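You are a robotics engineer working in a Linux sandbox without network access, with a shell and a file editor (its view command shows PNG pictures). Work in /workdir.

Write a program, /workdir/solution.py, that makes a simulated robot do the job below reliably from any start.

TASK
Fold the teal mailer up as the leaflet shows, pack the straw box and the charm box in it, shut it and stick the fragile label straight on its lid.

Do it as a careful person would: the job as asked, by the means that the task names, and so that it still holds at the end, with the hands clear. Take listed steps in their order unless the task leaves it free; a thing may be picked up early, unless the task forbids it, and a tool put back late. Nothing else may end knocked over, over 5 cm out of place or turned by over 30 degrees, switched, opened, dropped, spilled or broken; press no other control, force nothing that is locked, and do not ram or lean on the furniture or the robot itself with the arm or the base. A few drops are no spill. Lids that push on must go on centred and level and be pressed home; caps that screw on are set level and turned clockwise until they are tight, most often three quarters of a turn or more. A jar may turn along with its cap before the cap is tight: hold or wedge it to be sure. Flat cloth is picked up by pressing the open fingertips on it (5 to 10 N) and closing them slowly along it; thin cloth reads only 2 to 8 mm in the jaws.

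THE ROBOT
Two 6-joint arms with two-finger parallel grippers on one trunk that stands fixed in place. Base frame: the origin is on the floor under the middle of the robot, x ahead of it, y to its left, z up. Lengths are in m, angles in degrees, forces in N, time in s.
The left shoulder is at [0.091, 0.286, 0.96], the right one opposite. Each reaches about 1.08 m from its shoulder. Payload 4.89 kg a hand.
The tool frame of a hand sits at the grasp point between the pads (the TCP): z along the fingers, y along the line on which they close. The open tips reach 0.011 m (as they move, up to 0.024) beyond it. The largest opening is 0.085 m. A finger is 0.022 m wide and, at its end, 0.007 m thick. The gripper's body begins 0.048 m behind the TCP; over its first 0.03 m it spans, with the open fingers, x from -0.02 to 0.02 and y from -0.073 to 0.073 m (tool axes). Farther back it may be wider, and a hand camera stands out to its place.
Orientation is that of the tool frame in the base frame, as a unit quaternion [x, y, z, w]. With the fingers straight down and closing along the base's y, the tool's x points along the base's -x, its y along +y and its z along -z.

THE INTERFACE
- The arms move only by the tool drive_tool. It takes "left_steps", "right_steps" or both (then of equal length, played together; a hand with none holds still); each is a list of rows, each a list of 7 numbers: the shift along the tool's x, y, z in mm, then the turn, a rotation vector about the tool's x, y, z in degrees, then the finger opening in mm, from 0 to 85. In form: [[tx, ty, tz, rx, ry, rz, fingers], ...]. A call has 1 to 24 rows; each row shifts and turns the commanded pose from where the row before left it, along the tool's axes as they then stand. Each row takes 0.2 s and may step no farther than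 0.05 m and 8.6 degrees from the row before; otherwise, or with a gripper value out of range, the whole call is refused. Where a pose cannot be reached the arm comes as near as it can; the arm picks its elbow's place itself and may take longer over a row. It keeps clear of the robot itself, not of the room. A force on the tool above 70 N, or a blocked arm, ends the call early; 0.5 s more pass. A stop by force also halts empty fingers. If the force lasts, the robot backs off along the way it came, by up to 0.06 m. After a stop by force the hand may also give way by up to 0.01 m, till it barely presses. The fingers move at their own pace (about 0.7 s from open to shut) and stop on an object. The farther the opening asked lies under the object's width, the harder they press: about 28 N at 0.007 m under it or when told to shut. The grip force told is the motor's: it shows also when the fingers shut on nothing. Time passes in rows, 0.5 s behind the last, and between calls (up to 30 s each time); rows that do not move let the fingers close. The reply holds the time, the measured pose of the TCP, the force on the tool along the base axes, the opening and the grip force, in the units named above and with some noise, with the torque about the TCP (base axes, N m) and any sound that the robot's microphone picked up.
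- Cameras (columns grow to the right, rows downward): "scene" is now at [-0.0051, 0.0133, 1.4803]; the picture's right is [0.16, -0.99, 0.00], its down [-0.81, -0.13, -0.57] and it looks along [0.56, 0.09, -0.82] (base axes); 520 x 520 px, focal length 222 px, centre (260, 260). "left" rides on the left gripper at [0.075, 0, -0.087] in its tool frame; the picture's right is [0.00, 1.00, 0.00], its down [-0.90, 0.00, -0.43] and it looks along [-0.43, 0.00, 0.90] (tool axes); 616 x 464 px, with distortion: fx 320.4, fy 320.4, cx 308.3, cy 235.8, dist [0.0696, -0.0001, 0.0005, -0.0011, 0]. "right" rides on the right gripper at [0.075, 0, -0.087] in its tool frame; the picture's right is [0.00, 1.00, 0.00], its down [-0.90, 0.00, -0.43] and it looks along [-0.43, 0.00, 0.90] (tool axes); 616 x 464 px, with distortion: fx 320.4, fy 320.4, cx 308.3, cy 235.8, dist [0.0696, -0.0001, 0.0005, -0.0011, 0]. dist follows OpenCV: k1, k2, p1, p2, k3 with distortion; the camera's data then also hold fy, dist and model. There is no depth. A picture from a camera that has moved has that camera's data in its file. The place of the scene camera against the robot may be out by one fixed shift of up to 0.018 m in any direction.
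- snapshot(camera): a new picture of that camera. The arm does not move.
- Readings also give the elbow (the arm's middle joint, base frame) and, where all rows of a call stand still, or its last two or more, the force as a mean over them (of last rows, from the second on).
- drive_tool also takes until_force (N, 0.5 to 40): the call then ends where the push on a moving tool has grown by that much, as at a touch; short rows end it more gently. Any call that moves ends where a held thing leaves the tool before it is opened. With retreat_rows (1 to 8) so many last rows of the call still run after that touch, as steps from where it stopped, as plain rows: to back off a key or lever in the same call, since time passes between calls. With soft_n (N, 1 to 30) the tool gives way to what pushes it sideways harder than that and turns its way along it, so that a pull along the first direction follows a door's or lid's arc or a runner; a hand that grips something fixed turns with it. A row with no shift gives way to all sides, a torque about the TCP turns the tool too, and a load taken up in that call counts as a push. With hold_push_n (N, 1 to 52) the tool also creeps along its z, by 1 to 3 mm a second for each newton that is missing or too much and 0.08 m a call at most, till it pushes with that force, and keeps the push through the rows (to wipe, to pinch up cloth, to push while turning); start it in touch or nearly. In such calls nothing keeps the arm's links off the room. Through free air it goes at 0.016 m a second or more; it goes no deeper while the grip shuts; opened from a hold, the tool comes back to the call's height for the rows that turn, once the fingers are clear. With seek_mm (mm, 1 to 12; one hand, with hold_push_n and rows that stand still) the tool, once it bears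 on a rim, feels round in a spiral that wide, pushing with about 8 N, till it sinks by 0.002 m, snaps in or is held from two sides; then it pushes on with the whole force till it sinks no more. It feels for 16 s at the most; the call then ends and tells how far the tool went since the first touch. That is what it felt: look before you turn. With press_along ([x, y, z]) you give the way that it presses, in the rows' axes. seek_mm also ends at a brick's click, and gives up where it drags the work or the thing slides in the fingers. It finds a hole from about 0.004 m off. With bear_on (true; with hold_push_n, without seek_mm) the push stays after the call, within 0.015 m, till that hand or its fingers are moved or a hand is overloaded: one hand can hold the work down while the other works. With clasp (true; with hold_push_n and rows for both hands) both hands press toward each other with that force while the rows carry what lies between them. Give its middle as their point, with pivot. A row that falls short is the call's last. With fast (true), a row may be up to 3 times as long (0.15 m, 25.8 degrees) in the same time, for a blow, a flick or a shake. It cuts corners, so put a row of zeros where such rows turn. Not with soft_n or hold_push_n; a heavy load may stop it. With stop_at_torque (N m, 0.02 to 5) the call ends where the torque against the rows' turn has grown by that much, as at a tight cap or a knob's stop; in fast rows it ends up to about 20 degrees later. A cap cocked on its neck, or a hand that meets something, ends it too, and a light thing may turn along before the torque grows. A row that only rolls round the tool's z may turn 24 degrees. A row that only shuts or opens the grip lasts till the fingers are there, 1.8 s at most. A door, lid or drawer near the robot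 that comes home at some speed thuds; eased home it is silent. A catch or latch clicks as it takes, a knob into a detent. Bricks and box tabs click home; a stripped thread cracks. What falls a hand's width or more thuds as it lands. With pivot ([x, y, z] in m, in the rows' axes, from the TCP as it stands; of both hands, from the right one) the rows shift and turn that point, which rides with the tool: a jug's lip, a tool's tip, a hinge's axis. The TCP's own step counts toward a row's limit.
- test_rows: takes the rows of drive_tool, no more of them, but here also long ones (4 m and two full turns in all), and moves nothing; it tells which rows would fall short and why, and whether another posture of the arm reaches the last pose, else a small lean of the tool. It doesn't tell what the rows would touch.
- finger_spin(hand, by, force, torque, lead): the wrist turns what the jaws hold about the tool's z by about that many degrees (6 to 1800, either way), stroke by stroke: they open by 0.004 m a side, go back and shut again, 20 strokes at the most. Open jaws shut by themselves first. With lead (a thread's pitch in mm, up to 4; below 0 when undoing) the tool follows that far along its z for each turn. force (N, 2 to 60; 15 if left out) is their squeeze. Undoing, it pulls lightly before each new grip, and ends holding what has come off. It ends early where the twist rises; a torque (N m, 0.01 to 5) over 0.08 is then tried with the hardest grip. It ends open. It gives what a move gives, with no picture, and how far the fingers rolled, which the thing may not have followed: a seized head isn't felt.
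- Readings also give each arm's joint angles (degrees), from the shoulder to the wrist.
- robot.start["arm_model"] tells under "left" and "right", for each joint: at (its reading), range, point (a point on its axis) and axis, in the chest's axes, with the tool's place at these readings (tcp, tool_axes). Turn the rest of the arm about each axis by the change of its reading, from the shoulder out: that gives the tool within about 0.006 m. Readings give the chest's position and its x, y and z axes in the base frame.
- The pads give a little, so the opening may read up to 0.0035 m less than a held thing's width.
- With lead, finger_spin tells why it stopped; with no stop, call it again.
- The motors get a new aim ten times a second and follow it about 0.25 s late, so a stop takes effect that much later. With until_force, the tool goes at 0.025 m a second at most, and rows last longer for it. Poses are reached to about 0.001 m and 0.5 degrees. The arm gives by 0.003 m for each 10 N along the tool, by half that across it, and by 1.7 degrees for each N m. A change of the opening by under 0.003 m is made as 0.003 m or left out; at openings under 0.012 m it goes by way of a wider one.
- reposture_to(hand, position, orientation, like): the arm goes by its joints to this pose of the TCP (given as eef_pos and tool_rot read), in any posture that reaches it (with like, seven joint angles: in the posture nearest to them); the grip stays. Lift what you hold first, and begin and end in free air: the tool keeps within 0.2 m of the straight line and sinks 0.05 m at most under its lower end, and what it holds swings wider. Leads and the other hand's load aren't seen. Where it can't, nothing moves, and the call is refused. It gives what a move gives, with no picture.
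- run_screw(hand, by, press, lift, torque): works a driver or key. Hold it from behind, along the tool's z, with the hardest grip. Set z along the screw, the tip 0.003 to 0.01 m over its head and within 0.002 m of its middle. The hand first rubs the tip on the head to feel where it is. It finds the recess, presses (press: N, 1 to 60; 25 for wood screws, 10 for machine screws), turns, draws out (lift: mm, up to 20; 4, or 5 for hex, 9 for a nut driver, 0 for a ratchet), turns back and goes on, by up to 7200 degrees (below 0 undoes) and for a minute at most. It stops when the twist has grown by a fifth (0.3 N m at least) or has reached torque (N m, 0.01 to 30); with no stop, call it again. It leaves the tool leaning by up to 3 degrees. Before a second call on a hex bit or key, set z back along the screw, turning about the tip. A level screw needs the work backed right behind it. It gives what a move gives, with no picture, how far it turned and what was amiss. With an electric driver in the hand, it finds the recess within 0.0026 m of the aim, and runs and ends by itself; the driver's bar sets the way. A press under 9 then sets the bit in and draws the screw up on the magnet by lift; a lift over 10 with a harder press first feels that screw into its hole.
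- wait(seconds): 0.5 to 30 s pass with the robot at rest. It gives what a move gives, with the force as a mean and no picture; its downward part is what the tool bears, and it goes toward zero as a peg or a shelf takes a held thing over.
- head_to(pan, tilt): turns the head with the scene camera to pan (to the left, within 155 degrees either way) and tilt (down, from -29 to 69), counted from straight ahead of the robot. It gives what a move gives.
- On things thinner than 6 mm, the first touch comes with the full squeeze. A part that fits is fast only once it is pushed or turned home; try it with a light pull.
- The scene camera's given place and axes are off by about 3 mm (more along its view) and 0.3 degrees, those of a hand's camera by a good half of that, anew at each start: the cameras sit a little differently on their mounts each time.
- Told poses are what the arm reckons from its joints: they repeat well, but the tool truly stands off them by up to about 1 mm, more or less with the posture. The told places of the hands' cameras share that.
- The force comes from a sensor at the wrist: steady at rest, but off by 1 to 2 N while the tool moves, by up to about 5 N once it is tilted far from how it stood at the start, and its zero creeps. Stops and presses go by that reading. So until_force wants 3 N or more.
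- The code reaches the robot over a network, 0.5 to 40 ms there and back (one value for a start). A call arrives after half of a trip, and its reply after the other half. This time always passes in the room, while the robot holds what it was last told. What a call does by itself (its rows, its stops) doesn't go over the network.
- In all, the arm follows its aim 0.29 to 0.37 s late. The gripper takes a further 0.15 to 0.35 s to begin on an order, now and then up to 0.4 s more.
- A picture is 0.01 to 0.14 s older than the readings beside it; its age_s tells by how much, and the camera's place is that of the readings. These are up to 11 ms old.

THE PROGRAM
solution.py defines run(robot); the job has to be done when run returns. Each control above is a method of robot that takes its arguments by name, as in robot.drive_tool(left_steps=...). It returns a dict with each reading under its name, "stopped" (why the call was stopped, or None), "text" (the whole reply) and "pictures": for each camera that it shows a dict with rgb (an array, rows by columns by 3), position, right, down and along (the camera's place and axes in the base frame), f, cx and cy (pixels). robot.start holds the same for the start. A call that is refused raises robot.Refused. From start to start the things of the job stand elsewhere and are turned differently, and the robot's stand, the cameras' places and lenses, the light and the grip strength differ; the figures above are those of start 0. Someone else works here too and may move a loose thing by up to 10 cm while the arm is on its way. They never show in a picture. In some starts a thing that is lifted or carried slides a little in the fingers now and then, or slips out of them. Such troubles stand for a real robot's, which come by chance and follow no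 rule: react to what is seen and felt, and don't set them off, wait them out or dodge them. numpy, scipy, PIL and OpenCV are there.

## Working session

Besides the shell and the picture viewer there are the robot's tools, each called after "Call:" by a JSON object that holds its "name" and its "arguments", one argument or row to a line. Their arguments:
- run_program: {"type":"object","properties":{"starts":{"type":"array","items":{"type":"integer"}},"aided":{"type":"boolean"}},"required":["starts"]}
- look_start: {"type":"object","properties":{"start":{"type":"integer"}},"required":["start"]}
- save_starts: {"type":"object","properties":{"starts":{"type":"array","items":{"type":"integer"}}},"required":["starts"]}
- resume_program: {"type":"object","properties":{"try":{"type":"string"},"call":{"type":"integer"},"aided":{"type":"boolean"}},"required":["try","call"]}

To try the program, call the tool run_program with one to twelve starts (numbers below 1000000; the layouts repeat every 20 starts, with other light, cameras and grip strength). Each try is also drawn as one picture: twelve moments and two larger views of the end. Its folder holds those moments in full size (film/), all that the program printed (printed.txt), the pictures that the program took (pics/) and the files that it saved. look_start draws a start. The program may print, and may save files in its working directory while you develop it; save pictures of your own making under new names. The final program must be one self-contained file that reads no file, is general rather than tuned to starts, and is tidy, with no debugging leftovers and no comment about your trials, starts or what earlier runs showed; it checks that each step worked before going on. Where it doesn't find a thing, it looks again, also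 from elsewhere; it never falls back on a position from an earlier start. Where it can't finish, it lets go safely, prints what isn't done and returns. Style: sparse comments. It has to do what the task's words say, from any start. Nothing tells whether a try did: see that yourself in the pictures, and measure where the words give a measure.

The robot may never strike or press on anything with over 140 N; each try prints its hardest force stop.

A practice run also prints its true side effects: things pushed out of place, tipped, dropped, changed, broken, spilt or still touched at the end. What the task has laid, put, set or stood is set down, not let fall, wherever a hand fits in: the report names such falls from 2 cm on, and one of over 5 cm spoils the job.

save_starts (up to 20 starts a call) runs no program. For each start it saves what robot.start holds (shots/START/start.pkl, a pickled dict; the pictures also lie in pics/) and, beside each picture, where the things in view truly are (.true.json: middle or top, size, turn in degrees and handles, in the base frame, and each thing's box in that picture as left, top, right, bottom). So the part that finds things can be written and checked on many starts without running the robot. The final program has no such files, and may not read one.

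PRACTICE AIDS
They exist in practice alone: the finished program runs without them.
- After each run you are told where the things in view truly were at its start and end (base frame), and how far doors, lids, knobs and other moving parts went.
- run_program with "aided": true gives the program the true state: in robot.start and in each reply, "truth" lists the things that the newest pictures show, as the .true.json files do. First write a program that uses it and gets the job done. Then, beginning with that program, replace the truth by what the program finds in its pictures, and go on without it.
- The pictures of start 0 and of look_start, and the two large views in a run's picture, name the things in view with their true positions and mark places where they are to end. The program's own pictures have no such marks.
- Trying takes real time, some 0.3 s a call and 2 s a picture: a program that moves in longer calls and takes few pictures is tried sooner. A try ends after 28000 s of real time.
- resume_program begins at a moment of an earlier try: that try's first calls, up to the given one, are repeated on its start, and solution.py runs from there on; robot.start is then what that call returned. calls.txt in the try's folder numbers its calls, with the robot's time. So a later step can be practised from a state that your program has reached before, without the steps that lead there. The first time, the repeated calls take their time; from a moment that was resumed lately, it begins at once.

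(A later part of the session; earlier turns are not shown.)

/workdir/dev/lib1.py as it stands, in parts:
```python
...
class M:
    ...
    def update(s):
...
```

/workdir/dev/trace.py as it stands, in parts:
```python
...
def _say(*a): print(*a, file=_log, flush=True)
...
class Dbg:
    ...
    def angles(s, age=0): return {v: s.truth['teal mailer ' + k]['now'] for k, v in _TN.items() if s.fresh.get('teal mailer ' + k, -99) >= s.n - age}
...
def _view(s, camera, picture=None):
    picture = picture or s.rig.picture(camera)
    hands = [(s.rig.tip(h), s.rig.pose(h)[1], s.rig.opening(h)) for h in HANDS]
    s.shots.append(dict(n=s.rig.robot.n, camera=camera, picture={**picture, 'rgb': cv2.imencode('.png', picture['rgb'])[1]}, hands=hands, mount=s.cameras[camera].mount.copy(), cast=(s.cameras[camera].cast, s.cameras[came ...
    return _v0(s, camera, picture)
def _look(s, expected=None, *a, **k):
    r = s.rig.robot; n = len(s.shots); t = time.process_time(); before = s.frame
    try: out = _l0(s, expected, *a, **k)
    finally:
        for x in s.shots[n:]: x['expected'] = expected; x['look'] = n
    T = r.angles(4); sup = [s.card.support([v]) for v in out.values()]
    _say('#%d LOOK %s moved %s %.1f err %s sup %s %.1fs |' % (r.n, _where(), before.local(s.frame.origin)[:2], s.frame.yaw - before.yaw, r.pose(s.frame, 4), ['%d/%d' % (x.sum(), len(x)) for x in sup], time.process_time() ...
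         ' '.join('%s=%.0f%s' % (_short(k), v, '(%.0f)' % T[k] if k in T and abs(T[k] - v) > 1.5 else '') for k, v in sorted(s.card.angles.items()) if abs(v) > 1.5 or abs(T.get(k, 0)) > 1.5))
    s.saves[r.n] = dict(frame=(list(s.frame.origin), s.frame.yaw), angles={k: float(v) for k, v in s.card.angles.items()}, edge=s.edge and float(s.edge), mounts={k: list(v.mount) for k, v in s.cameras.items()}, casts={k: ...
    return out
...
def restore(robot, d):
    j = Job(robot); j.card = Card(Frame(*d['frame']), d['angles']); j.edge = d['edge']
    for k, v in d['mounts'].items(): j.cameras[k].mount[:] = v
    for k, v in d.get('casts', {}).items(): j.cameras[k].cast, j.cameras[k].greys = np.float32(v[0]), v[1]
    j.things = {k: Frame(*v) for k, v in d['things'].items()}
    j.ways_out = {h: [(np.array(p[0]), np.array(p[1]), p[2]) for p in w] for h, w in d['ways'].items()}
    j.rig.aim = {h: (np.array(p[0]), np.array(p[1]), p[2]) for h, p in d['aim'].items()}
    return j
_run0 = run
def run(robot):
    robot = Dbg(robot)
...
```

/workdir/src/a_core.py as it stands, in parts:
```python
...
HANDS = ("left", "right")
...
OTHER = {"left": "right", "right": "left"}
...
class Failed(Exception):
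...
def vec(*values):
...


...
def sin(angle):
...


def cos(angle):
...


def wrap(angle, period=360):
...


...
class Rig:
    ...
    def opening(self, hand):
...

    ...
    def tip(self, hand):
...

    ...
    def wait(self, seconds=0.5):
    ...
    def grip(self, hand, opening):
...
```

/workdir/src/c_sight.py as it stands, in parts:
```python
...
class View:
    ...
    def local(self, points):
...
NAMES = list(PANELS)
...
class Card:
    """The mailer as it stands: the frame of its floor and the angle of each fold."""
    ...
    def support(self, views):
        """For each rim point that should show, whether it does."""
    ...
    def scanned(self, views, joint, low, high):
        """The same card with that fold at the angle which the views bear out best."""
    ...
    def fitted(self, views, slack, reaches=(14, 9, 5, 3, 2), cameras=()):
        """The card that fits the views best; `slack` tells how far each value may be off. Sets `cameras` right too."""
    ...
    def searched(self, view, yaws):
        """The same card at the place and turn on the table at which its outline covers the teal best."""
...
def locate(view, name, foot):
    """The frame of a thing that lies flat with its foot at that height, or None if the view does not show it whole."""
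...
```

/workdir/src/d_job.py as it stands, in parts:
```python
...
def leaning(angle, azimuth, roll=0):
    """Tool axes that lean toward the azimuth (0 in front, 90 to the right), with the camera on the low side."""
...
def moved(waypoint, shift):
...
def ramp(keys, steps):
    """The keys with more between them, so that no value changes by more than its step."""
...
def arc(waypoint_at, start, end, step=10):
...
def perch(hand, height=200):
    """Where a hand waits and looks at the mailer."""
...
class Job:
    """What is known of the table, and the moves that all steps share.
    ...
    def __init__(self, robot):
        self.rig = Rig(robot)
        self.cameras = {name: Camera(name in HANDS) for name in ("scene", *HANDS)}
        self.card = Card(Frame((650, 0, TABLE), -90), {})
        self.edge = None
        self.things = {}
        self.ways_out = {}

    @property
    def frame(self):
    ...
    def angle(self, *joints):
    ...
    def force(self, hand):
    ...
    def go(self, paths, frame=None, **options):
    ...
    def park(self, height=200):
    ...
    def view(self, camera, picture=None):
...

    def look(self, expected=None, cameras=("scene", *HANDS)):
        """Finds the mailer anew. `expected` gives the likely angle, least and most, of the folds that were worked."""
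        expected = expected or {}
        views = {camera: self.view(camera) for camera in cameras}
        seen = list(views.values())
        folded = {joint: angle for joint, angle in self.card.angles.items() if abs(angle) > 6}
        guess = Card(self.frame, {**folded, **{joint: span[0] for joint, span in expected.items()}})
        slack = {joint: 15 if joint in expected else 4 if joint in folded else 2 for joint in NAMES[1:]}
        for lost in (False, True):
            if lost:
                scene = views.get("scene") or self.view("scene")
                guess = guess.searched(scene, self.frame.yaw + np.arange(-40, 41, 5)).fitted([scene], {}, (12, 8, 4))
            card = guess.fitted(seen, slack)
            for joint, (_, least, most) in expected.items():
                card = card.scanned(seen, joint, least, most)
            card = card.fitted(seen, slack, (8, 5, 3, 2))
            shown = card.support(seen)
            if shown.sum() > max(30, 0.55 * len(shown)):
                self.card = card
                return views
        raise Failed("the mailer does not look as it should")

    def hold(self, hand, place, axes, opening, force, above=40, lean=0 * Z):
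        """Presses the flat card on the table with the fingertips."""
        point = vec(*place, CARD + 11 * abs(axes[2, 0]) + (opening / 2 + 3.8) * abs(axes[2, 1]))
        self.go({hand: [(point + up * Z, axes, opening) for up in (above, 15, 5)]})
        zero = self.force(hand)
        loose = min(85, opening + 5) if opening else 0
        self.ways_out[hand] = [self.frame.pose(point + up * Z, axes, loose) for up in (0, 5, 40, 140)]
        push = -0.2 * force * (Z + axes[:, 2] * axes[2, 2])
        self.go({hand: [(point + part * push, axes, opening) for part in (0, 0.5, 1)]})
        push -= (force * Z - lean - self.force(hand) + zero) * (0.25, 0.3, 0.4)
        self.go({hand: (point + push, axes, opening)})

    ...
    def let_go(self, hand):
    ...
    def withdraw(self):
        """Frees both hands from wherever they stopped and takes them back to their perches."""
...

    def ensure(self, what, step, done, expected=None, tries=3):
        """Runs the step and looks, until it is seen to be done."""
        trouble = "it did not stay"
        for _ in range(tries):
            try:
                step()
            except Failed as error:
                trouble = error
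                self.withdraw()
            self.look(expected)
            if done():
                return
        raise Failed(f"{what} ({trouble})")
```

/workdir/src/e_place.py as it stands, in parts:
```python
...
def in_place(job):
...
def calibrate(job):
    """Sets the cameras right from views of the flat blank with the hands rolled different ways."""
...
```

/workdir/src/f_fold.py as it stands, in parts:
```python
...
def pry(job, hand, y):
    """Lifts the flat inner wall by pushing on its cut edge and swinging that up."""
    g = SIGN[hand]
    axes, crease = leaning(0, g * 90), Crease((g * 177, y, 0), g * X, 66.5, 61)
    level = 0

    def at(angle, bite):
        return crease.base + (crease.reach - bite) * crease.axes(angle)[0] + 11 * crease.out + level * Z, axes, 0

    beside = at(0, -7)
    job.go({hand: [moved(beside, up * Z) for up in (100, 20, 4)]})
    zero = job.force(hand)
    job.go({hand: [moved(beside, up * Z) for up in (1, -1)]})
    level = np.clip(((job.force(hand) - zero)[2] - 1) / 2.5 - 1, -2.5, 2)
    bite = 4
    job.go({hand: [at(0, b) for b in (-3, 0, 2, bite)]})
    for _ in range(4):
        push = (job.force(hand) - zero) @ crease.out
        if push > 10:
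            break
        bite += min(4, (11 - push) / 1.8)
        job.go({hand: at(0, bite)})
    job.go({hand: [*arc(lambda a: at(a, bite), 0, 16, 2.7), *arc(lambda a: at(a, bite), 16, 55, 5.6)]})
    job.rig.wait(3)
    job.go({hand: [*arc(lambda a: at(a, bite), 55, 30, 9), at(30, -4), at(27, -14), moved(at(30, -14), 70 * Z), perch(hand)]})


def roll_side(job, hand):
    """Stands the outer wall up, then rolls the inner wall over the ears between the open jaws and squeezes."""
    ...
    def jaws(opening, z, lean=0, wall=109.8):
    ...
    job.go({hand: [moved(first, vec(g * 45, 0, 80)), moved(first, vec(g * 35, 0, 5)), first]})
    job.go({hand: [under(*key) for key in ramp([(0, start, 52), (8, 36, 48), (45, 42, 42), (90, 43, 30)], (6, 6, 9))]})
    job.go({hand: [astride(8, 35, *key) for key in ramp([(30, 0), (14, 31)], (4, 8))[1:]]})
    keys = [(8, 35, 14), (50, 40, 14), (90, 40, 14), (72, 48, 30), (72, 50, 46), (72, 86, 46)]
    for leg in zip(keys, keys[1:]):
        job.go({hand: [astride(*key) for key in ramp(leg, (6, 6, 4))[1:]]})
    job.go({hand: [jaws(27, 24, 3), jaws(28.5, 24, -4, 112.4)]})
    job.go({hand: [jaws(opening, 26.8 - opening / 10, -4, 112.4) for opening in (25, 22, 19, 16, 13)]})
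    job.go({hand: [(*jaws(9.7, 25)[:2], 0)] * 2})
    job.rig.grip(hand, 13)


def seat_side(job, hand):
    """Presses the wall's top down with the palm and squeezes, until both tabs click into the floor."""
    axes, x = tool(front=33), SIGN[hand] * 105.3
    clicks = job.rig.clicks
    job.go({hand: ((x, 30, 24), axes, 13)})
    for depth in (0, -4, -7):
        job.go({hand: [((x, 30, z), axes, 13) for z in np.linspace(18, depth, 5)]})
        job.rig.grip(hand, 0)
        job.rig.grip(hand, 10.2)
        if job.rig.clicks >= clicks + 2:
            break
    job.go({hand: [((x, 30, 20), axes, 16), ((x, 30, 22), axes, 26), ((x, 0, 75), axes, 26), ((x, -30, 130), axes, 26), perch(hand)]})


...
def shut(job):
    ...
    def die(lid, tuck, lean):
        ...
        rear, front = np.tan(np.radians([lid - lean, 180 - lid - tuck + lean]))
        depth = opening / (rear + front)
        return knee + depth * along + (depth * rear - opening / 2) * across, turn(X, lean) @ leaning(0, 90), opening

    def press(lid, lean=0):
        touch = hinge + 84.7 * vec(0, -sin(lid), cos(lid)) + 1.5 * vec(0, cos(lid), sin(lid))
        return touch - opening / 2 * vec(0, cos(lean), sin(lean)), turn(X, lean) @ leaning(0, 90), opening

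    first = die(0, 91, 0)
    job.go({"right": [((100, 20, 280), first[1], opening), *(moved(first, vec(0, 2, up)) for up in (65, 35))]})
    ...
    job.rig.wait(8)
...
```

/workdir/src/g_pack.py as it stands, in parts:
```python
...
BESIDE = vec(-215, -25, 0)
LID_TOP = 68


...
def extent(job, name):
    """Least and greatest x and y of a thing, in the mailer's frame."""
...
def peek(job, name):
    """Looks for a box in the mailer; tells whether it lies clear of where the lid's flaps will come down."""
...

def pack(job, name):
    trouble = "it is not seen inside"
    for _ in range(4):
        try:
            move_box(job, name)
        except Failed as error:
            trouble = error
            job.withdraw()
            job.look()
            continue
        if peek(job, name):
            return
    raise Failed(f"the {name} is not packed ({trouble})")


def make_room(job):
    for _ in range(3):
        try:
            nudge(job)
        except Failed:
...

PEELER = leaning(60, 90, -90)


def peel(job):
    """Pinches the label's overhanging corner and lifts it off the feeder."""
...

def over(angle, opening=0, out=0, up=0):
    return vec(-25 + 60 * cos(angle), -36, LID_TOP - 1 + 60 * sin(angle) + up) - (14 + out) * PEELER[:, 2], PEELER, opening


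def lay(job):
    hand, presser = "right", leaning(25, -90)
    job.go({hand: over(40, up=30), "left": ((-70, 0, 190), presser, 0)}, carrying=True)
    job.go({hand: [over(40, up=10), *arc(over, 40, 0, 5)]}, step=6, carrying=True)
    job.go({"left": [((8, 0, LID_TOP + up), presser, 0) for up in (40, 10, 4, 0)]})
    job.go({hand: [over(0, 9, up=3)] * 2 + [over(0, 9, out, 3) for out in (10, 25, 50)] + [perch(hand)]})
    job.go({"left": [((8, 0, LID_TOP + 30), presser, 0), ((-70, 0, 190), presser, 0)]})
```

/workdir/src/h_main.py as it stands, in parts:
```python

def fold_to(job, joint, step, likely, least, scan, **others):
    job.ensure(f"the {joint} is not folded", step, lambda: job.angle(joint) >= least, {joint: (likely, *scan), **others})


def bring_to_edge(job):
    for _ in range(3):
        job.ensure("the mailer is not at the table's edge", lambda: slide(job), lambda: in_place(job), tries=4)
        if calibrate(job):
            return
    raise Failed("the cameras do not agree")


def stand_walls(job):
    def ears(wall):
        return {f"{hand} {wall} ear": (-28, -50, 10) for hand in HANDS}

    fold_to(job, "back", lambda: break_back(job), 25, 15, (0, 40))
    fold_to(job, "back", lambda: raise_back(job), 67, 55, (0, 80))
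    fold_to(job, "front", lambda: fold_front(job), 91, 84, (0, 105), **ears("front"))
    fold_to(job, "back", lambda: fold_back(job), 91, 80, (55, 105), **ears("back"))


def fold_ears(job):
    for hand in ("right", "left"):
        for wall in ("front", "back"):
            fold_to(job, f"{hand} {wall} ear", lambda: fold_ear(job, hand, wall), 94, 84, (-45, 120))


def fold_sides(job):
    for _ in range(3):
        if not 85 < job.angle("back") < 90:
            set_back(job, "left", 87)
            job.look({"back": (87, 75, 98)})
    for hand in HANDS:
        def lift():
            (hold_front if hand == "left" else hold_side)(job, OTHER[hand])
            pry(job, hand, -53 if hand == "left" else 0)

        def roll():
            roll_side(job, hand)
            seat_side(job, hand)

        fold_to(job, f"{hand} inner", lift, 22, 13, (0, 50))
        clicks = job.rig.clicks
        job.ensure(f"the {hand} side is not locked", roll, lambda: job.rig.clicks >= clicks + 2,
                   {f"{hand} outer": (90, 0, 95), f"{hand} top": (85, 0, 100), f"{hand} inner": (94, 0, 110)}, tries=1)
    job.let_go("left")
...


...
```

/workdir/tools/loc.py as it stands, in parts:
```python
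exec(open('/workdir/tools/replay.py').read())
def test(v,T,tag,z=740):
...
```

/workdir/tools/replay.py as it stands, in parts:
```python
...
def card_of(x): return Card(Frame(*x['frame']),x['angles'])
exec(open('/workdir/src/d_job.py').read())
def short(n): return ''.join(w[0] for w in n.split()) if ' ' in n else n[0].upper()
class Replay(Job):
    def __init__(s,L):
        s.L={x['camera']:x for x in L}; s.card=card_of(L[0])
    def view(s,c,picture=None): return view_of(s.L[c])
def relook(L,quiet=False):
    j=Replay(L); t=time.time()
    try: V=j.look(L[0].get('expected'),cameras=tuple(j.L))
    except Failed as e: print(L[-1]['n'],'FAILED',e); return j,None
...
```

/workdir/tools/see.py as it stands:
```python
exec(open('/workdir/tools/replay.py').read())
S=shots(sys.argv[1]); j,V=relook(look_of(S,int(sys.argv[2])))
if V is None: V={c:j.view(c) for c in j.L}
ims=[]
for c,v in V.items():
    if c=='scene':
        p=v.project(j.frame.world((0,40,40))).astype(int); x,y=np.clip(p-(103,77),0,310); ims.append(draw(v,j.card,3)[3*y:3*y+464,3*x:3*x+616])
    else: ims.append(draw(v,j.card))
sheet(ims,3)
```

View /workdir/view/a.png

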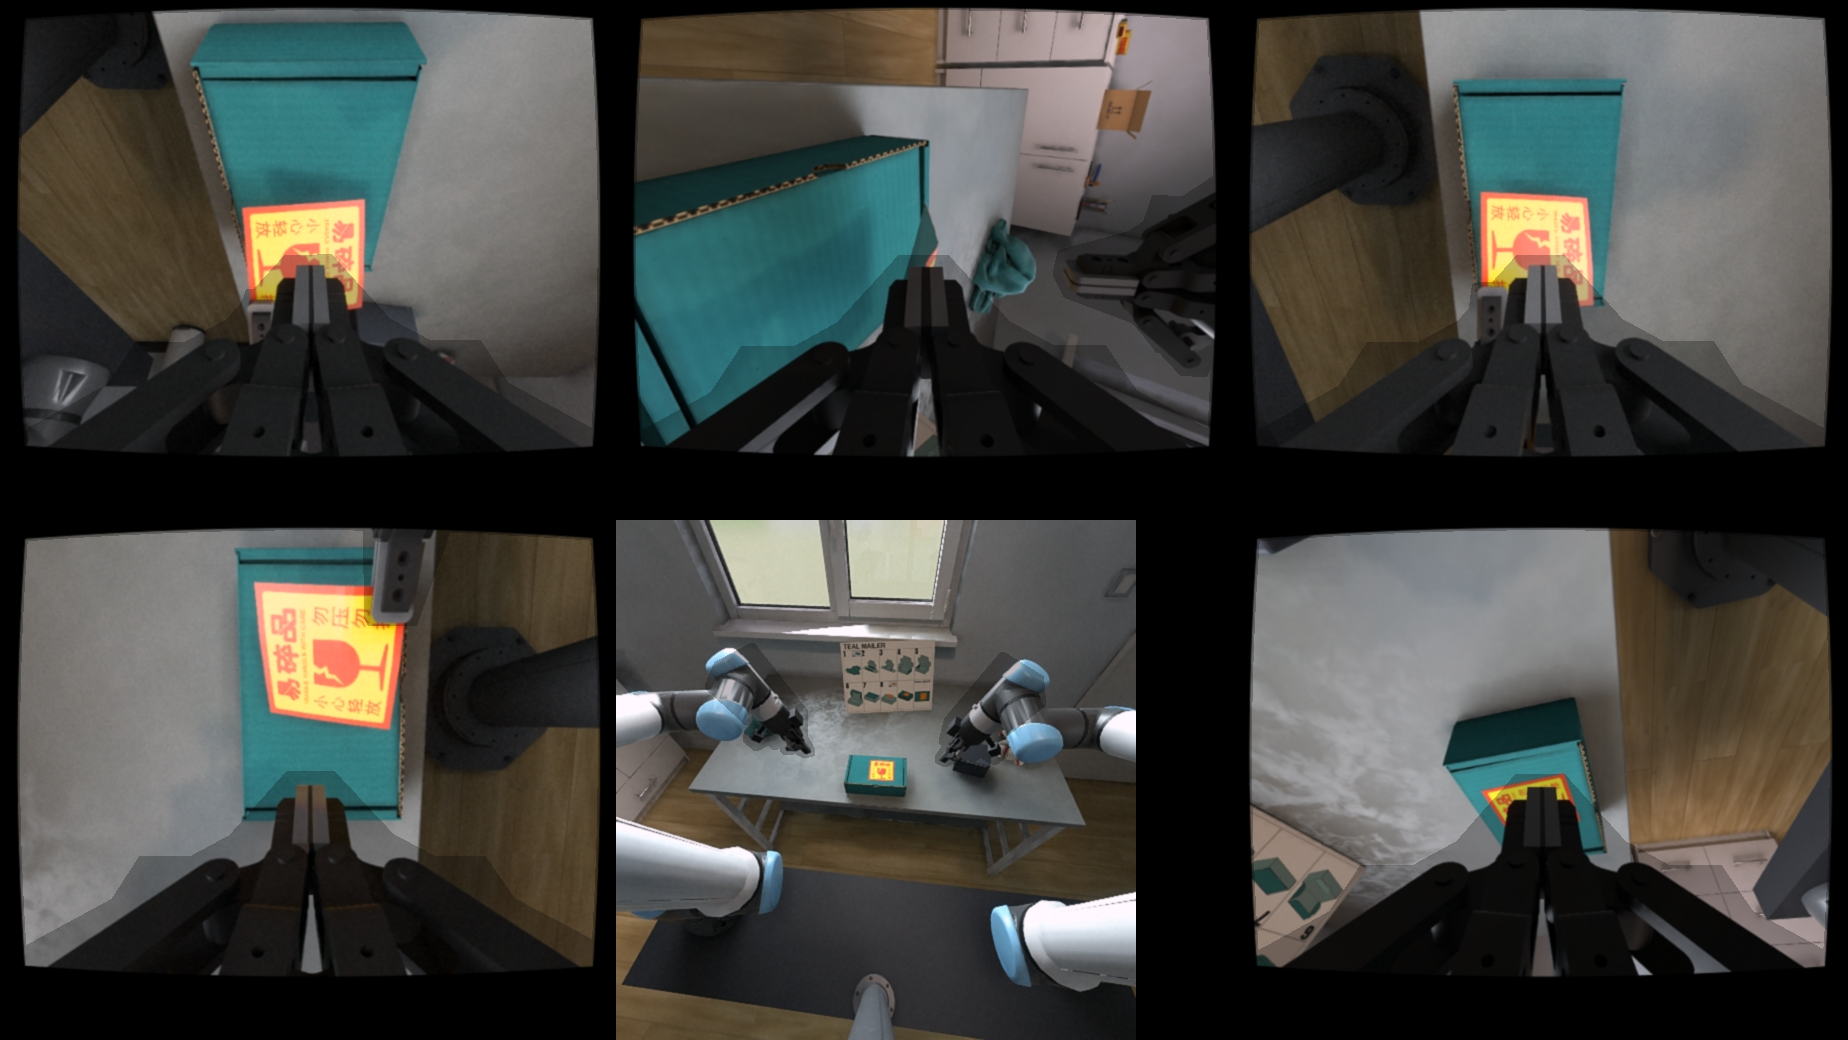

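```bash
cd /workdir && python3 tools/see.py 061 274 | cut -c1-200
```

```text
274 [ 1.5 -1.3  1. ] -0.3 ['254/275', '86/157', '87/160'] 0.6s F=103.0(90.4) lt=92.9(91.7) li=93.6(87.6) lfe=91.3(nan) lbe=95.8(nan) ro=90.7(89.6) rt=94.8(91.4) ri=91.3(88.0) rfe=91.9(89.6) rbe=93.7(8
```

View /workdir/view/a.png

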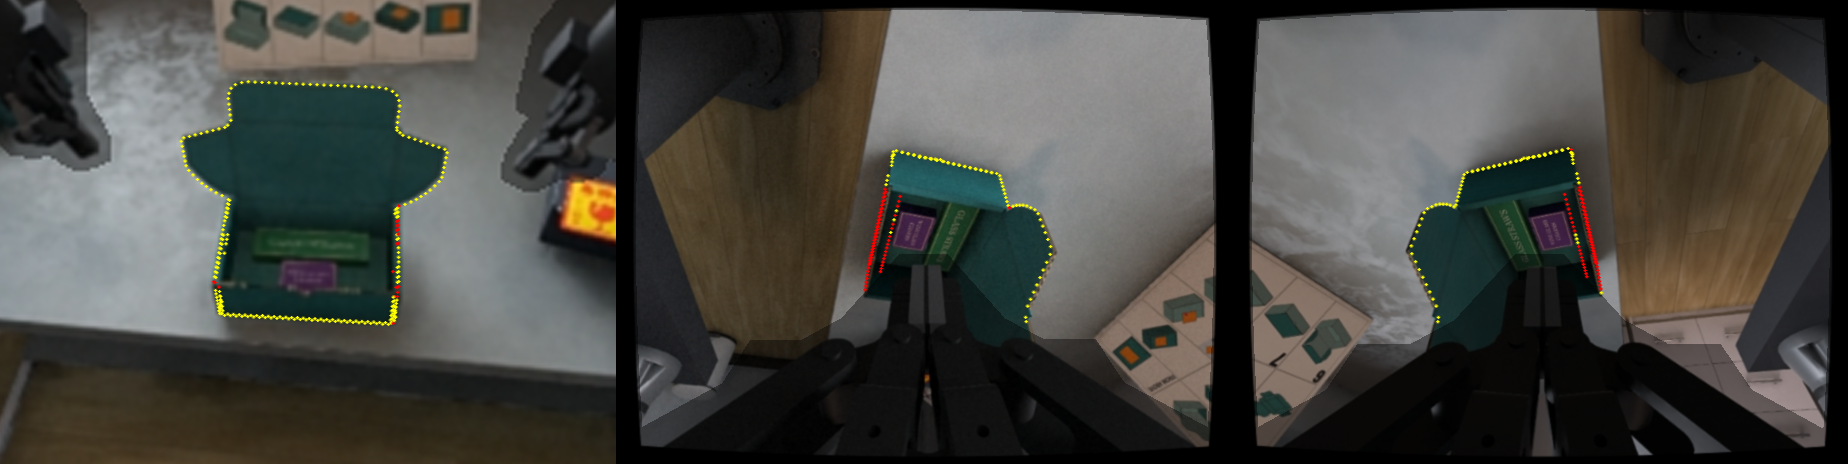

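```bash
cd /workdir && python3 - <<'EOF'
p='/workdir/src/d_job.py'; s=open(p).read()
i=s.index("    def look("); j=s.index("    def hold(")
s=s[:i]+'''    def look(self, expected=None):
        """Finds the mailer anew. `expected` gives the likely angle, least and most, of the folds that were worked."""
        expected = expected or {}
        folded = {joint: angle for joint, angle in self.card.angles.items() if abs(angle) > 6}
        guess = Card(self.frame, {**folded, **{joint: span[0] for joint, span in expected.items()}, **self.locked})
        slack = {joint: 0.5 if joint in self.locked else 15 if joint in expected else 4 if joint in folded else 2
                 for joint in NAMES[1:]}
        for height in (None, 290):
            if height:
                self.park(height)
            views = [self.view(camera) for camera in self.cameras]
            for lost in (False, True):
                card = guess
                if lost:
                    card = card.searched(views[0], self.frame.yaw + np.arange(-40, 41, 5)).fitted(views[:1], {}, (12, 8, 4))
                card = card.fitted(views, slack)
                for joint, (_, least, most) in expected.items():
                    card = card.scanned(views, joint, least, most)
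                card = card.fitted(views, slack, (8, 5, 3, 2))
                shown = card.support(views)
                if shown.sum() > max(30, 0.65 * len(shown)):
                    self.card = card
                    return views
        raise Failed("the mailer does not look as it should")

'''+s[j:]
s=s.replace("        self.things = {}\n","        self.things = {}\n        self.locked = {}\n")
s=s.replace('''    def ensure(self, what, step, done, expected=None, tries=3):''','''    def attempt(self, step, *arguments):
        """Runs a step; if it fails, frees the hands and tells why."""
        try:
            step(self, *arguments)
        except Failed as error:
            self.withdraw()
            return str(error)
        return None

    def ensure(self, what, step, done, expected=None, tries=3):''')
s=s.replace('''        trouble = "it did not stay"
        for _ in range(tries):
            try:
                step()
            except Failed as error:
                trouble = error
                self.withdraw()
            self.look(expected)
            if done():
                return
        raise Failed(f"{what} ({trouble})")''','''        for _ in range(tries):
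            trouble = self.attempt(*step)
            self.look(expected)
            if done():
                return
        raise Failed(f"{what} ({trouble or 'it did not stay'})")''')
open(p,'w').write(s)

p='/workdir/src/f_fold.py'; s=open(p).read()
s=s.replace('''    level = np.clip(((job.force(hand) - zero)[2] - 1) / 2.5 - 1, -2.5, 2)
    bite = 4''','''    level = np.clip(((job.force(hand) - zero)[2] - 2) / 2.5 - 1, -2.5, 2)
    bite = 6''').replace('''        if push > 10:
            break
        bite += min(4, (11 - push) / 1.8)''','''        if push > 14:
            break
        bite += min(4, (15 - push) / 1.8)''').replace("for b in (-3, 0, 2, bite)","for b in (-3, 0, 3, bite)")
s=s.replace('''    job.go({hand: [(*jaws(9.7, 25)[:2], 0)] * 2})
    job.rig.grip(hand, 13)
''','''    job.go({hand: [(*jaws(9.7, 25)[:2], 0)] * 2})
    if job.rig.opening(hand) < 7:
        raise Failed("the wall is not in the jaws")
    job.rig.grip(hand, 13)
''')
s=s.replace('''def seat_side(job, hand):''','''def seat_side(job, hand, clicks):''').replace('''    clicks = job.rig.clicks
    job.go({hand: ((x, 30, 24), axes, 13)})
    for depth in (0, -4, -7):''','''    job.go({hand: ((x, 30, 24), axes, 13)})
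    for depth in (0, -4, -7, -9, -9):''').replace("if job.rig.clicks >= clicks + 2:","if job.rig.clicks >= clicks:")
i=s.index("    first = die(0, 91, 0)")
s=s[:i]+'''    keys = ramp([(0, 102, 0), (30, 100, 0), (55, 112, 20), (62, 115, 25), (69, 114, 25)], 4)
    keys = [key for key in keys if key[0] > job.angle("lid") - 6]
    if keys:
        lid, tuck, lean = keys[0]
        first = die(lid, 91, lean)
        way_in = [(first[0] + 2 * Y - up * first[1][:, 2], *first[1:]) for up in (65, 35, 15, 0)]
        job.go({"right": [((100, 20, 280), first[1], opening), *way_in[:2]]})
        job.go({"right": [*way_in[2:], moved(die(lid, tuck, lean), Y)]})
        job.go({"right": [*(die(*key) for key in keys[1:]), *(press(*key) for key in ((69, 20), (70, 12), (72, 5)))]})
    else:
        job.go({"right": [moved(press(70), vec(150, 0, 80)), moved(press(70), 40 * Z)]})
    job.go({"right": [press(lid) for lid in (76, 80, 84, 88, 90, 92, 94)]})
    job.rig.wait(8)
    if job.frame.local(job.rig.tip("right"))[2] > LID_TOP + 3.5:
        raise Failed("the lid does not go down")
    job.go({"right": [press(lid) for lid in (90, 85, 80, 70, 55)]})
    job.let_go("left")
    job.park()
'''
s="\n\nLID_TOP = 66\n"+s
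open(p,'w').write(s)

p='/workdir/src/g_pack.py'; s=open(p).read()
s=s.replace("LID_TOP = 68\n","")
i=s.index("def pack(job"); j=s.index("PEELER =")
s=s[:i]+'''def pack(job, name):
    for _ in range(4):
        trouble = job.attempt(move_box, name)
        if trouble:
            job.look()
        elif peek(job, name):
            return
    raise Failed(f"the {name} is not packed ({trouble or 'it is not seen in its place'})")


def make_room(job):
    for _ in range(3):
        job.attempt(nudge)
        if peek(job, "straw box") and extent(job, "straw box")[0][1] > 7:
            return
    raise Failed("the straw box is not at the back")


'''+s[j:]
i=s.index("def over(")
s=s[:i]+'''def lay(job):
    """Sets the label's drooping far edge on the lid, lays the rest down, and pins it while the jaws draw out."""
    hand, presser = "right", leaning(25, -90)

    def over(angle, opening=0, out=0, up=0):
        point = vec(LABEL_AT - 45 + 60 * cos(angle), -36, LID_TOP + 1 + 60 * sin(angle) + up)
        return point - (14 + out) * PEELER[:, 2], PEELER, opening

    job.go({hand: over(40, up=30), "left": ((-70, 10, 200), leaning(20, -90, 180), 0)}, carrying=True)
    job.view("left")
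    job.go({hand: [over(40, up=10), *arc(over, 40, 0, 5)]}, step=6, carrying=True)
    job.go({"left": [((-70, 0, 190), presser, 0), *(((LABEL_AT - 12, 0, LID_TOP + up), presser, 0) for up in (42, 12, 5, 0))]})
    job.go({hand: [over(0, 9, up=3)] * 2 + [over(0, 9, out, 3) for out in (10, 25, 50)] + [perch(hand)]})
    job.go({"left": ((LABEL_AT - 12, 0, LID_TOP + 30), presser, 0)})


def rub_down(job):
    """Presses the label on, dab by dab, as wiping would drag the box along."""
    axes = leaning(0, -90)

    def dab(x, y, depth):
        return [((LABEL_AT + x, y, LID_TOP + up), axes, 0) for up in (14, 3, -depth / 2, -depth, -depth, -depth, 3, 14)]

    job.go({"left": dab(0, 0, 4)[:2]})
    zero = job.force("left")
    job.go({"left": dab(0, 0, 4)[2:4]})
    depth = 4 + np.clip((10 - (job.force("left") - zero)[2]) / 2.2, -4, 4)
    places = (0, 0), (-30, 0), (-30, 30), (0, 30), (30, 30), (30, 0), (30, -30), (0, -30), (-30, -30)
    job.go({"left": [waypoint for place in places for waypoint in dab(*place, depth)]})
    job.go({"left": ((LABEL_AT + 30, 0, 190), axes, 0)})
'''
s=s.replace("PEELER = leaning(60, 90, -90)\n","PEELER = leaning(60, 90, -90)\nLABEL_AT = 20\n")
open(p,'w').write(s)

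open('/workdir/src/h_main.py','w').write('''

def fold_to(job, joint, step, likely, least, scan, **others):
    job.ensure(f"the {joint} is not folded", step, lambda: job.angle(joint) >= least, {joint: (likely, *scan), **others})


def bring_to_edge(job):
    for _ in range(3):
        job.ensure("the mailer is not at the table's edge", [slide], lambda: in_place(job), tries=4)
        if calibrate(job):
            return
    raise Failed("the cameras do not agree")


def stand_walls(job):
    def ears(wall):
        return {f"{hand} {wall} ear": (-28, -50, 10) for hand in HANDS}

    fold_to(job, "back", [break_back], 25, 15, (0, 40))
    fold_to(job, "back", [raise_back], 67, 55, (0, 80))
    fold_to(job, "front", [fold_front], 91, 84, (0, 105), **ears("front"))
    fold_to(job, "back", [fold_back], 91, 80, (55, 105), **ears("back"))


def fold_ears(job):
    for hand in ("right", "left"):
        for wall in ("front", "back"):
            fold_to(job, f"{hand} {wall} ear", [fold_ear, hand, wall], 94, 84, (-45, 120))


def lift_side(job, hand):
    (hold_front if hand == "left" else hold_side)(job, OTHER[hand])
    pry(job, hand, -53 if hand == "left" else 0)


def lock_side(job, hand, clicks):
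    (hold_front if hand == "left" else hold_side)(job, OTHER[hand])
    roll_side(job, hand)
    seat_side(job, hand, clicks)


def fold_sides(job):
    for _ in range(3):
        if not 82 < job.angle("back") < 90:
            job.attempt(set_back, "left", 87)
            job.look({"back": (87, 75, 98)})
    for hand in HANDS:
        fold_to(job, f"{hand} inner", [lift_side, hand], 22, 13, (0, 50))
        clicks = job.rig.clicks + 2
        trouble = job.attempt(lock_side, hand, clicks)
        if job.rig.clicks < clicks:
            raise Failed(f"the {hand} side is not locked ({trouble or 'its tabs did not click'})")
        parts = {"outer": 89.6, "top": 91, "inner": 88.5, "front ear": 89.6, "back ear": 89.6}
        job.locked.update({f"{hand} {part}": angle for part, angle in parts.items()}, front=90, back=89.5)
        job.let_go(OTHER[hand])
        job.park()
        job.look()


def pack_boxes(job):
    pack(job, "straw box")
    make_room(job)
    pack(job, "charm box")
    job.park(230)
    job.look()


def fold_lid_flaps(job):
    for hand in ("right", "left"):
        fold_to(job, f"{hand} wing", [fold_wing, hand], 98, 88, (0, 120))
    fold_to(job, "tuck", [fold_tuck], 67, 55, (0, 90))


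def shut_lid(job):
    for _ in range(3):
        trouble = job.attempt(shut)
        if not trouble:
            job.locked.update(lid=90.5, tuck=89)
            job.look()
            return
        job.look({"lid": (45, 0, 90), "tuck": (75, 45, 110)})
    raise Failed(f"the lid is not shut ({trouble})")


def label_lid(job):
    peel(job)
    lay(job)
    rub_down(job)
    label = locate(job.view("left"), "label", job.frame.origin[2] + LID_TOP)
    job.park()
    job.look()
    if not label or abs(wrap(label.yaw - job.frame.yaw, 90)) > 5:
        raise Failed("the label is not seen straight on the lid")


STAGES = [("finding the things", survey), ("squaring the mailer up", bring_to_edge), ("front and back wall", stand_walls),
          ("ears", fold_ears), ("side walls", fold_sides), ("packing", pack_boxes), ("wings and tuck flap", fold_lid_flaps),
          ("shutting", shut_lid), ("label", label_lid)]


def run(robot):
    job = Job(robot)
    for index, (_, stage) in enumerate(STAGES):
        trouble = job.attempt(stage)
        if trouble:
            print(f"Stopped: {trouble}. Not done: {', '.join(name for name, _ in STAGES[index:])}.")
            return
''')
p='/workdir/dev/trace.py'; s=open(p).read()
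s=s.replace("for v in out.values()]","for v in out]").replace("edge=s.edge and","locked=dict(s.locked), edge=s.edge and").replace("j.edge = d['edge']","j.edge = d['edge']; j.locked = d.get('locked', {})")
s=s.replace("angles=dict(s.card.angles)))","angles=dict(s.card.angles), locked=dict(s.locked)))")
s=s.replace("_run0 = run\n","""_a0 = Job.withdraw
def _withdraw(s):
    _say('#%d TROUBLE' % s.rig.robot.n, repr(sys.exc_info()[1]), [f.name for f in traceback.extract_tb(sys.exc_info()[2])][1:]); _a0(s)
Job.withdraw = _withdraw
_run0 = run
""")
open(p,'w').write(s)
p='/workdir/tools/replay.py'; s=open(p).read()
s=s.replace("s.card=card_of(L[0])","s.card=card_of(L[0]); s.cameras=s.L; s.locked=L[0].get('locked',{})").replace("V=j.look(L[0].get('expected'),cameras=tuple(j.L))","V=dict(zip(j.L,j.look(L[0].get('expected'))))")
s=s.replace("    def view(s,c,picture=None)","    def park(s,h): pass\n    def view(s,c,picture=None)").replace("s.L={x['camera']:x for x in L}","s.L={x['camera']:x for x in L[:3]}")
open(p,'w').write(s)
EOF
./b.sh
```

```text
(no output)
```

Call:
{"name": "run_program", "arguments": {
  "starts": [6,17,11],
  "aided": true
}}

```text
start 6: the program ran to its end; ended at 406 s after 182 calls; force stops 0; side effects: none; picture: runs/062_start6/film.png
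truly, at the start (base frame, m): teal mailer middle [0.547, -0.01, 0.741], turned -60.0 degrees; straw box middle [0.523, 0.354, 0.749], turned -92.0 degrees; teal mailer inside top [0.55, -0.008, 0.743], turned -60.0 degrees; charm box middle [0.628, 0.352, 0.75], turned -81.0 degrees; fragile label middle [0.578, -0.358, 0.815], turned -76.0 degrees; label feeder middle [0.615, -0.349, 0.777], turned -76.0 degrees; teal mailer right inner wall middle [0.652, -0.194, 0.741], turned to 0.0 degrees (shut 90.0, open 0.0); teal mailer right wall top middle [0.635, -0.163, 0.741], turned to 0.0 degrees (shut 90.0, open 0.0); teal mailer right outer wall middle [0.617, -0.132, 0.741], turned to 0.0 degrees (shut 90.0, open 0.0); teal mailer right back ear middle [0.699, -0.078, 0.741], turned to 0.0 degrees (shut 90.0, open 0.0); teal mailer left inner wall middle [0.441, 0.174, 0.741], turned to 0.0 degrees (shut 90.0, open 0.0); teal mailer right front ear middle [0.529, -0.176, 0.741], turned to -0.0 degrees (shut 90.0, open 0.0); teal mailer left back ear middle [0.564, 0.156, 0.741], turned to 0.0 degrees (shut 90.0, open 0.0); teal mailer left wall top middle [0.458, 0.143, 0.741], turned to 0.0 degrees (shut 90.0, open 0.0); teal mailer left outer wall middle [0.476, 0.112, 0.741], turned to 0.0 degrees (shut 90.0, open 0.0); teal mailer left lid wing middle [0.658, 0.194, 0.741], turned to 0.0 degrees (shut 90.0, open 0.0)
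truly, at the end (base frame, m): teal mailer middle [0.475, 0.018, 0.741], turned -87.0 degrees; straw box middle [0.523, 0.354, 0.749], turned -92.0 degrees; teal mailer inside top [0.479, 0.018, 0.743], turned -87.0 degrees; charm box middle [0.628, 0.352, 0.75], turned -81.0 degrees; fragile label middle [0.578, -0.358, 0.815], turned -76.0 degrees; teal mailer left inner wall middle [0.467, 0.18, 0.798], turned to 90.0 degrees (shut 90.0, open 0.0); teal mailer right lid wing middle [0.566, -0.099, 0.872], turned to 0.1 degrees (shut 90.0, open 0.0); teal mailer left lid wing middle [0.554, 0.143, 0.872], turned to 0.4 degrees (shut 90.0, open 0.0); teal mailer left wall top middle [0.467, 0.19, 0.767], turned to 1.3 degrees (shut 90.0, open 0.0); teal mailer right front ear middle [0.444, -0.086, 0.772], turned to 94.9 degrees (shut 90.0, open 0.0); teal mailer left front ear middle [0.434, 0.118, 0.772], turned to 94.7 degrees (shut 90.0, open 0.0); teal mailer right inner wall middle [0.485, -0.194, 0.742], turned to 0.2 degrees (shut 90.0, open 0.0); teal mailer left outer wall middle [0.468, 0.156, 0.754], turned to 21.7 degrees (shut 90.0, open 0.0); teal mailer right wall top middle [0.484, -0.159, 0.742], turned to -0.2 degrees (shut 90.0, open 0.0); teal mailer right back ear middle [0.521, -0.081, 0.777], turned to 96.8 degrees (shut 90.0, open 0.0); teal mailer left back ear middle [0.511, 0.124, 0.777], turned to 91.3 degrees (shut 90.0, open 0.0)
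truly, parts that move: teal mailer right inner wall turns from 90 (shut) to 0 (open) degrees: 0 at the start, 0 to 0.3 on the way, 0.2 at the end; teal mailer right wall top turns from 90 (shut) to 0 (open) degrees: 0 at the start, -0.3 to 0 on the way, -0.2 at the end; teal mailer right outer wall turns from 90 (shut) to 0 (open) degrees: 0 at the start, -0.1 to 2.5 on the way, 0.4 at the end; teal mailer right back ear turns from 90 (shut) to 0 (open) degrees: 0 at the start, -56.9 to 167 on the way, 96.8 at the end; teal mailer left inner wall turns from 90 (shut) to 0 (open) degrees: 0 at the start, 0 to 149.6 on the way, 90 at the end; teal mailer right front ear turns from 90 (shut) to 0 (open) degrees: -0 at the start, -58.3 to 163.5 on the way, 94.9 at the end; teal mailer left back ear turns from 90 (shut) to 0 (open) degrees: 0 at the start, -56.9 to 166.8 on the way, 91.3 at the end; teal mailer left wall top turns from 90 (shut) to 0 (open) degrees: 0 at the start, 0 to 12.5 on the way, 1.3 at the end
Stopped: the left side is not locked (its tabs did not click). Not done: side walls, packing, wings and tuck flap, shutting, label.

start 17: the program ran to its end; ended at 247 s after 136 calls; force stops 0; side effects: none; picture: runs/062_start17/film.png
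truly, at the start (base frame, m): teal mailer middle [0.769, -0.003, 0.741], turned -23.0 degrees; straw box middle [0.727, 0.433, 0.749], turned -87.0 degrees; teal mailer inside top [0.771, 0.0, 0.743], turned -23.0 degrees; charm box middle [0.849, 0.391, 0.75], turned -115.0 degrees; fragile label middle [0.756, -0.328, 0.815], turned -83.0 degrees; teal mailer left lid wing middle [0.736, 0.226, 0.741], turned to 0.0 degrees (shut 90.0, open 0.0); teal mailer left front ear middle [0.607, -0.04, 0.741], turned to -0.0 degrees (shut 90.0, open 0.0); teal mailer left back ear middle [0.684, 0.14, 0.741], turned to 0.0 degrees (shut 90.0, open 0.0); teal mailer left inner wall middle [0.574, 0.08, 0.741], turned to -0.0 degrees (shut 90.0, open 0.0); teal mailer front wall middle [0.73, -0.094, 0.741], turned to 0.0 degrees (shut 90.0, open 0.0); teal mailer left wall top middle [0.607, 0.067, 0.741], turned to 0.0 degrees (shut 90.0, open 0.0); teal mailer left outer wall middle [0.64, 0.052, 0.741], turned to -0.0 degrees (shut 90.0, open 0.0); label feeder middle [0.793, -0.324, 0.777], turned -83.0 degrees; teal mailer lid middle [0.847, 0.177, 0.741], turned to 0.0 degrees (shut 90.0, open 0.0); teal mailer right front ear middle [0.855, -0.146, 0.741], turned to -0.0 degrees (shut 90.0, open 0.0); teal mailer tuck flap middle [0.884, 0.264, 0.741], turned to -0.0 degrees (shut 90.0, open 0.0)
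truly, at the end (base frame, m): teal mailer middle [0.673, 0.042, 0.742], turned -92.0 degrees; straw box middle [0.727, 0.433, 0.749], turned -87.0 degrees; teal mailer inside top [0.677, 0.042, 0.743], turned -92.0 degrees; charm box middle [0.849, 0.391, 0.75], turned -115.0 degrees; fragile label middle [0.756, -0.328, 0.815], turned -83.0 degrees; teal mailer right front ear middle [0.588, -0.087, 0.773], turned to -27.8 degrees (shut 90.0, open 0.0); teal mailer left front ear middle [0.597, 0.176, 0.773], turned to -27.8 degrees (shut 90.0, open 0.0); teal mailer right lid wing middle [0.788, -0.084, 0.862], turned to 0.1 degrees (shut 90.0, open 0.0); teal mailer left lid wing middle [0.797, 0.159, 0.862], turned to 0.1 degrees (shut 90.0, open 0.0); teal mailer right inner wall middle [0.665, -0.17, 0.742], turned to 0.1 degrees (shut 90.0, open 0.0); teal mailer left inner wall middle [0.681, 0.254, 0.742], turned to -0.2 degrees (shut 90.0, open 0.0); teal mailer right wall top middle [0.667, -0.135, 0.742], turned to -0.1 degrees (shut 90.0, open 0.0); teal mailer left wall top middle [0.679, 0.218, 0.742], turned to -0.2 degrees (shut 90.0, open 0.0); teal mailer right outer wall middle [0.668, -0.099, 0.742], turned to 0.0 degrees (shut 90.0, open 0.0); teal mailer left outer wall middle [0.678, 0.183, 0.742], turned to 0.4 degrees (shut 90.0, open 0.0); teal mailer right back ear middle [0.747, -0.096, 0.77], turned to 0.0 degrees (shut 90.0, open 0.0)
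truly, parts that move: teal mailer left lid wing turns from 90 (shut) to 0 (open) degrees: 0 at the start, 0 to 5.9 on the way, 0.1 at the end; teal mailer left front ear turns from 90 (shut) to 0 (open) degrees: -0 at the start, -54.3 to 0.1 on the way, -27.8 at the end; teal mailer left back ear turns from 90 (shut) to 0 (open) degrees: 0 at the start, 0 to 0 on the way, -0 at the end; teal mailer left inner wall turns from 90 (shut) to 0 (open) degrees: -0 at the start, -0.2 to -0 on the way, -0.2 at the end; teal mailer front wall turns from 90 (shut) to 0 (open) degrees: 0 at the start, 0 to 153.8 on the way, 90 at the end; teal mailer left wall top turns from 90 (shut) to 0 (open) degrees: 0 at the start, -0.2 to 0 on the way, -0.2 at the end; teal mailer left outer wall turns from 90 (shut) to 0 (open) degrees: -0 at the start, -0 to 1.8 on the way, 0.4 at the end; teal mailer lid turns from 90 (shut) to 0 (open) degrees: 0 at the start, -1.8 to 8.2 on the way, 0.6 at the end
Stopped: the back is not folded (a pose is out of reach). Not done: front and back wall, ears, side walls, packing, wings and tuck flap, shutting, label.

start 11: the program ran to its end; ended at 394 s after 206 calls; force stops 2, the hardest at 95 N; side effects: none; picture: runs/062_start11/film.png
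truly, at the start (base frame, m): teal mailer middle [0.559, -0.088, 0.741], turned -92.0 degrees; straw box middle [0.583, 0.241, 0.749], turned -104.0 degrees; teal mailer inside top [0.563, -0.089, 0.743], turned -92.0 degrees; charm box middle [0.674, 0.22, 0.75], turned -96.0 degrees; fragile label middle [0.596, -0.451, 0.815], turned -75.0 degrees; label feeder middle [0.632, -0.441, 0.777], turned -75.0 degrees; teal mailer right inner wall middle [0.55, -0.3, 0.741], turned to 0.0 degrees (shut 90.0, open 0.0); teal mailer right wall top middle [0.551, -0.265, 0.741], turned to 0.0 degrees (shut 90.0, open 0.0); teal mailer right back ear middle [0.651, -0.227, 0.741], turned to 0.0 degrees (shut 90.0, open 0.0); teal mailer right outer wall middle [0.553, -0.229, 0.741], turned to 0.0 degrees (shut 90.0, open 0.0); teal mailer left inner wall middle [0.567, 0.124, 0.741], turned to 0.0 degrees (shut 90.0, open 0.0); teal mailer left wall top middle [0.566, 0.088, 0.741], turned to 0.0 degrees (shut 90.0, open 0.0); teal mailer left outer wall middle [0.564, 0.052, 0.741], turned to 0.0 degrees (shut 90.0, open 0.0); teal mailer right lid wing middle [0.751, -0.218, 0.741], turned to 0.0 degrees (shut 90.0, open 0.0); teal mailer left front ear middle [0.466, 0.05, 0.741], turned to -0.0 degrees (shut 90.0, open 0.0); teal mailer right front ear middle [0.455, -0.219, 0.741], turned to -0.0 degrees (shut 90.0, open 0.0)
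truly, at the end (base frame, m): teal mailer middle [0.529, -0.09, 0.741], turned -86.0 degrees; straw box middle [0.583, 0.241, 0.749], turned -104.0 degrees; teal mailer inside top [0.533, -0.09, 0.743], turned -86.0 degrees; charm box middle [0.674, 0.22, 0.75], turned -96.0 degrees; fragile label middle [0.596, -0.451, 0.815], turned -75.0 degrees; teal mailer right lid wing middle [0.608, -0.206, 0.873], turned to 0.1 degrees (shut 90.0, open 0.0); teal mailer left lid wing middle [0.59, 0.036, 0.873], turned to 0.1 degrees (shut 90.0, open 0.0); teal mailer left wall top middle [0.521, 0.014, 0.806], turned to 91.9 degrees (shut 90.0, open 0.0); teal mailer right inner wall middle [0.545, -0.299, 0.756], turned to 25.1 degrees (shut 90.0, open 0.0); teal mailer left front ear middle [0.485, 0.012, 0.772], turned to 89.6 degrees (shut 90.0, open 0.0); teal mailer right front ear middle [0.501, -0.195, 0.772], turned to 94.7 degrees (shut 90.0, open 0.0); teal mailer left outer wall middle [0.521, 0.018, 0.774], turned to 89.6 degrees (shut 90.0, open 0.0); teal mailer left inner wall middle [0.522, 0.011, 0.774], turned to 87.5 degrees (shut 90.0, open 0.0); teal mailer right wall top middle [0.543, -0.267, 0.742], turned to 1.2 degrees (shut 90.0, open 0.0); teal mailer right back ear middle [0.575, -0.189, 0.774], turned to 96.6 degrees (shut 90.0, open 0.0); teal mailer right outer wall middle [0.54, -0.231, 0.742], turned to 0.3 degrees (shut 90.0, open 0.0)
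truly, parts that move: teal mailer right inner wall turns from 90 (shut) to 0 (open) degrees: 0 at the start, 0 to 50.4 on the way, 25.1 at the end; teal mailer right wall top turns from 90 (shut) to 0 (open) degrees: 0 at the start, -0.3 to 7.2 on the way, 1.2 at the end; teal mailer right back ear turns from 90 (shut) to 0 (open) degrees: 0 at the start, -56.8 to 165.8 on the way, 96.6 at the end; teal mailer right outer wall turns from 90 (shut) to 0 (open) degrees: 0 at the start, -0.1 to 2.5 on the way, 0.3 at the end; teal mailer left inner wall turns from 90 (shut) to 0 (open) degrees: 0 at the start, -0.1 to 110.7 on the way, 87.5 at the end; teal mailer left wall top turns from 90 (shut) to 0 (open) degrees: 0 at the start, -0.1 to 94.7 on the way, 91.9 at the end; teal mailer left outer wall turns from 90 (shut) to 0 (open) degrees: 0 at the start, 0 to 90.6 on the way, 89.6 at the end; teal mailer right lid wing turns from 90 (shut) to 0 (open) degrees: 0 at the start, 0 to 0.1 on the way, 0.1 at the end
Stopped: the right side is not locked (stopped in row 14 (right hand): the force on the tool passed its limit at 95 N (the readings are from after the stop); the commanded pose is now the measured one). Not done: side walls, packing, wings and tuck flap, shutting, label.
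```

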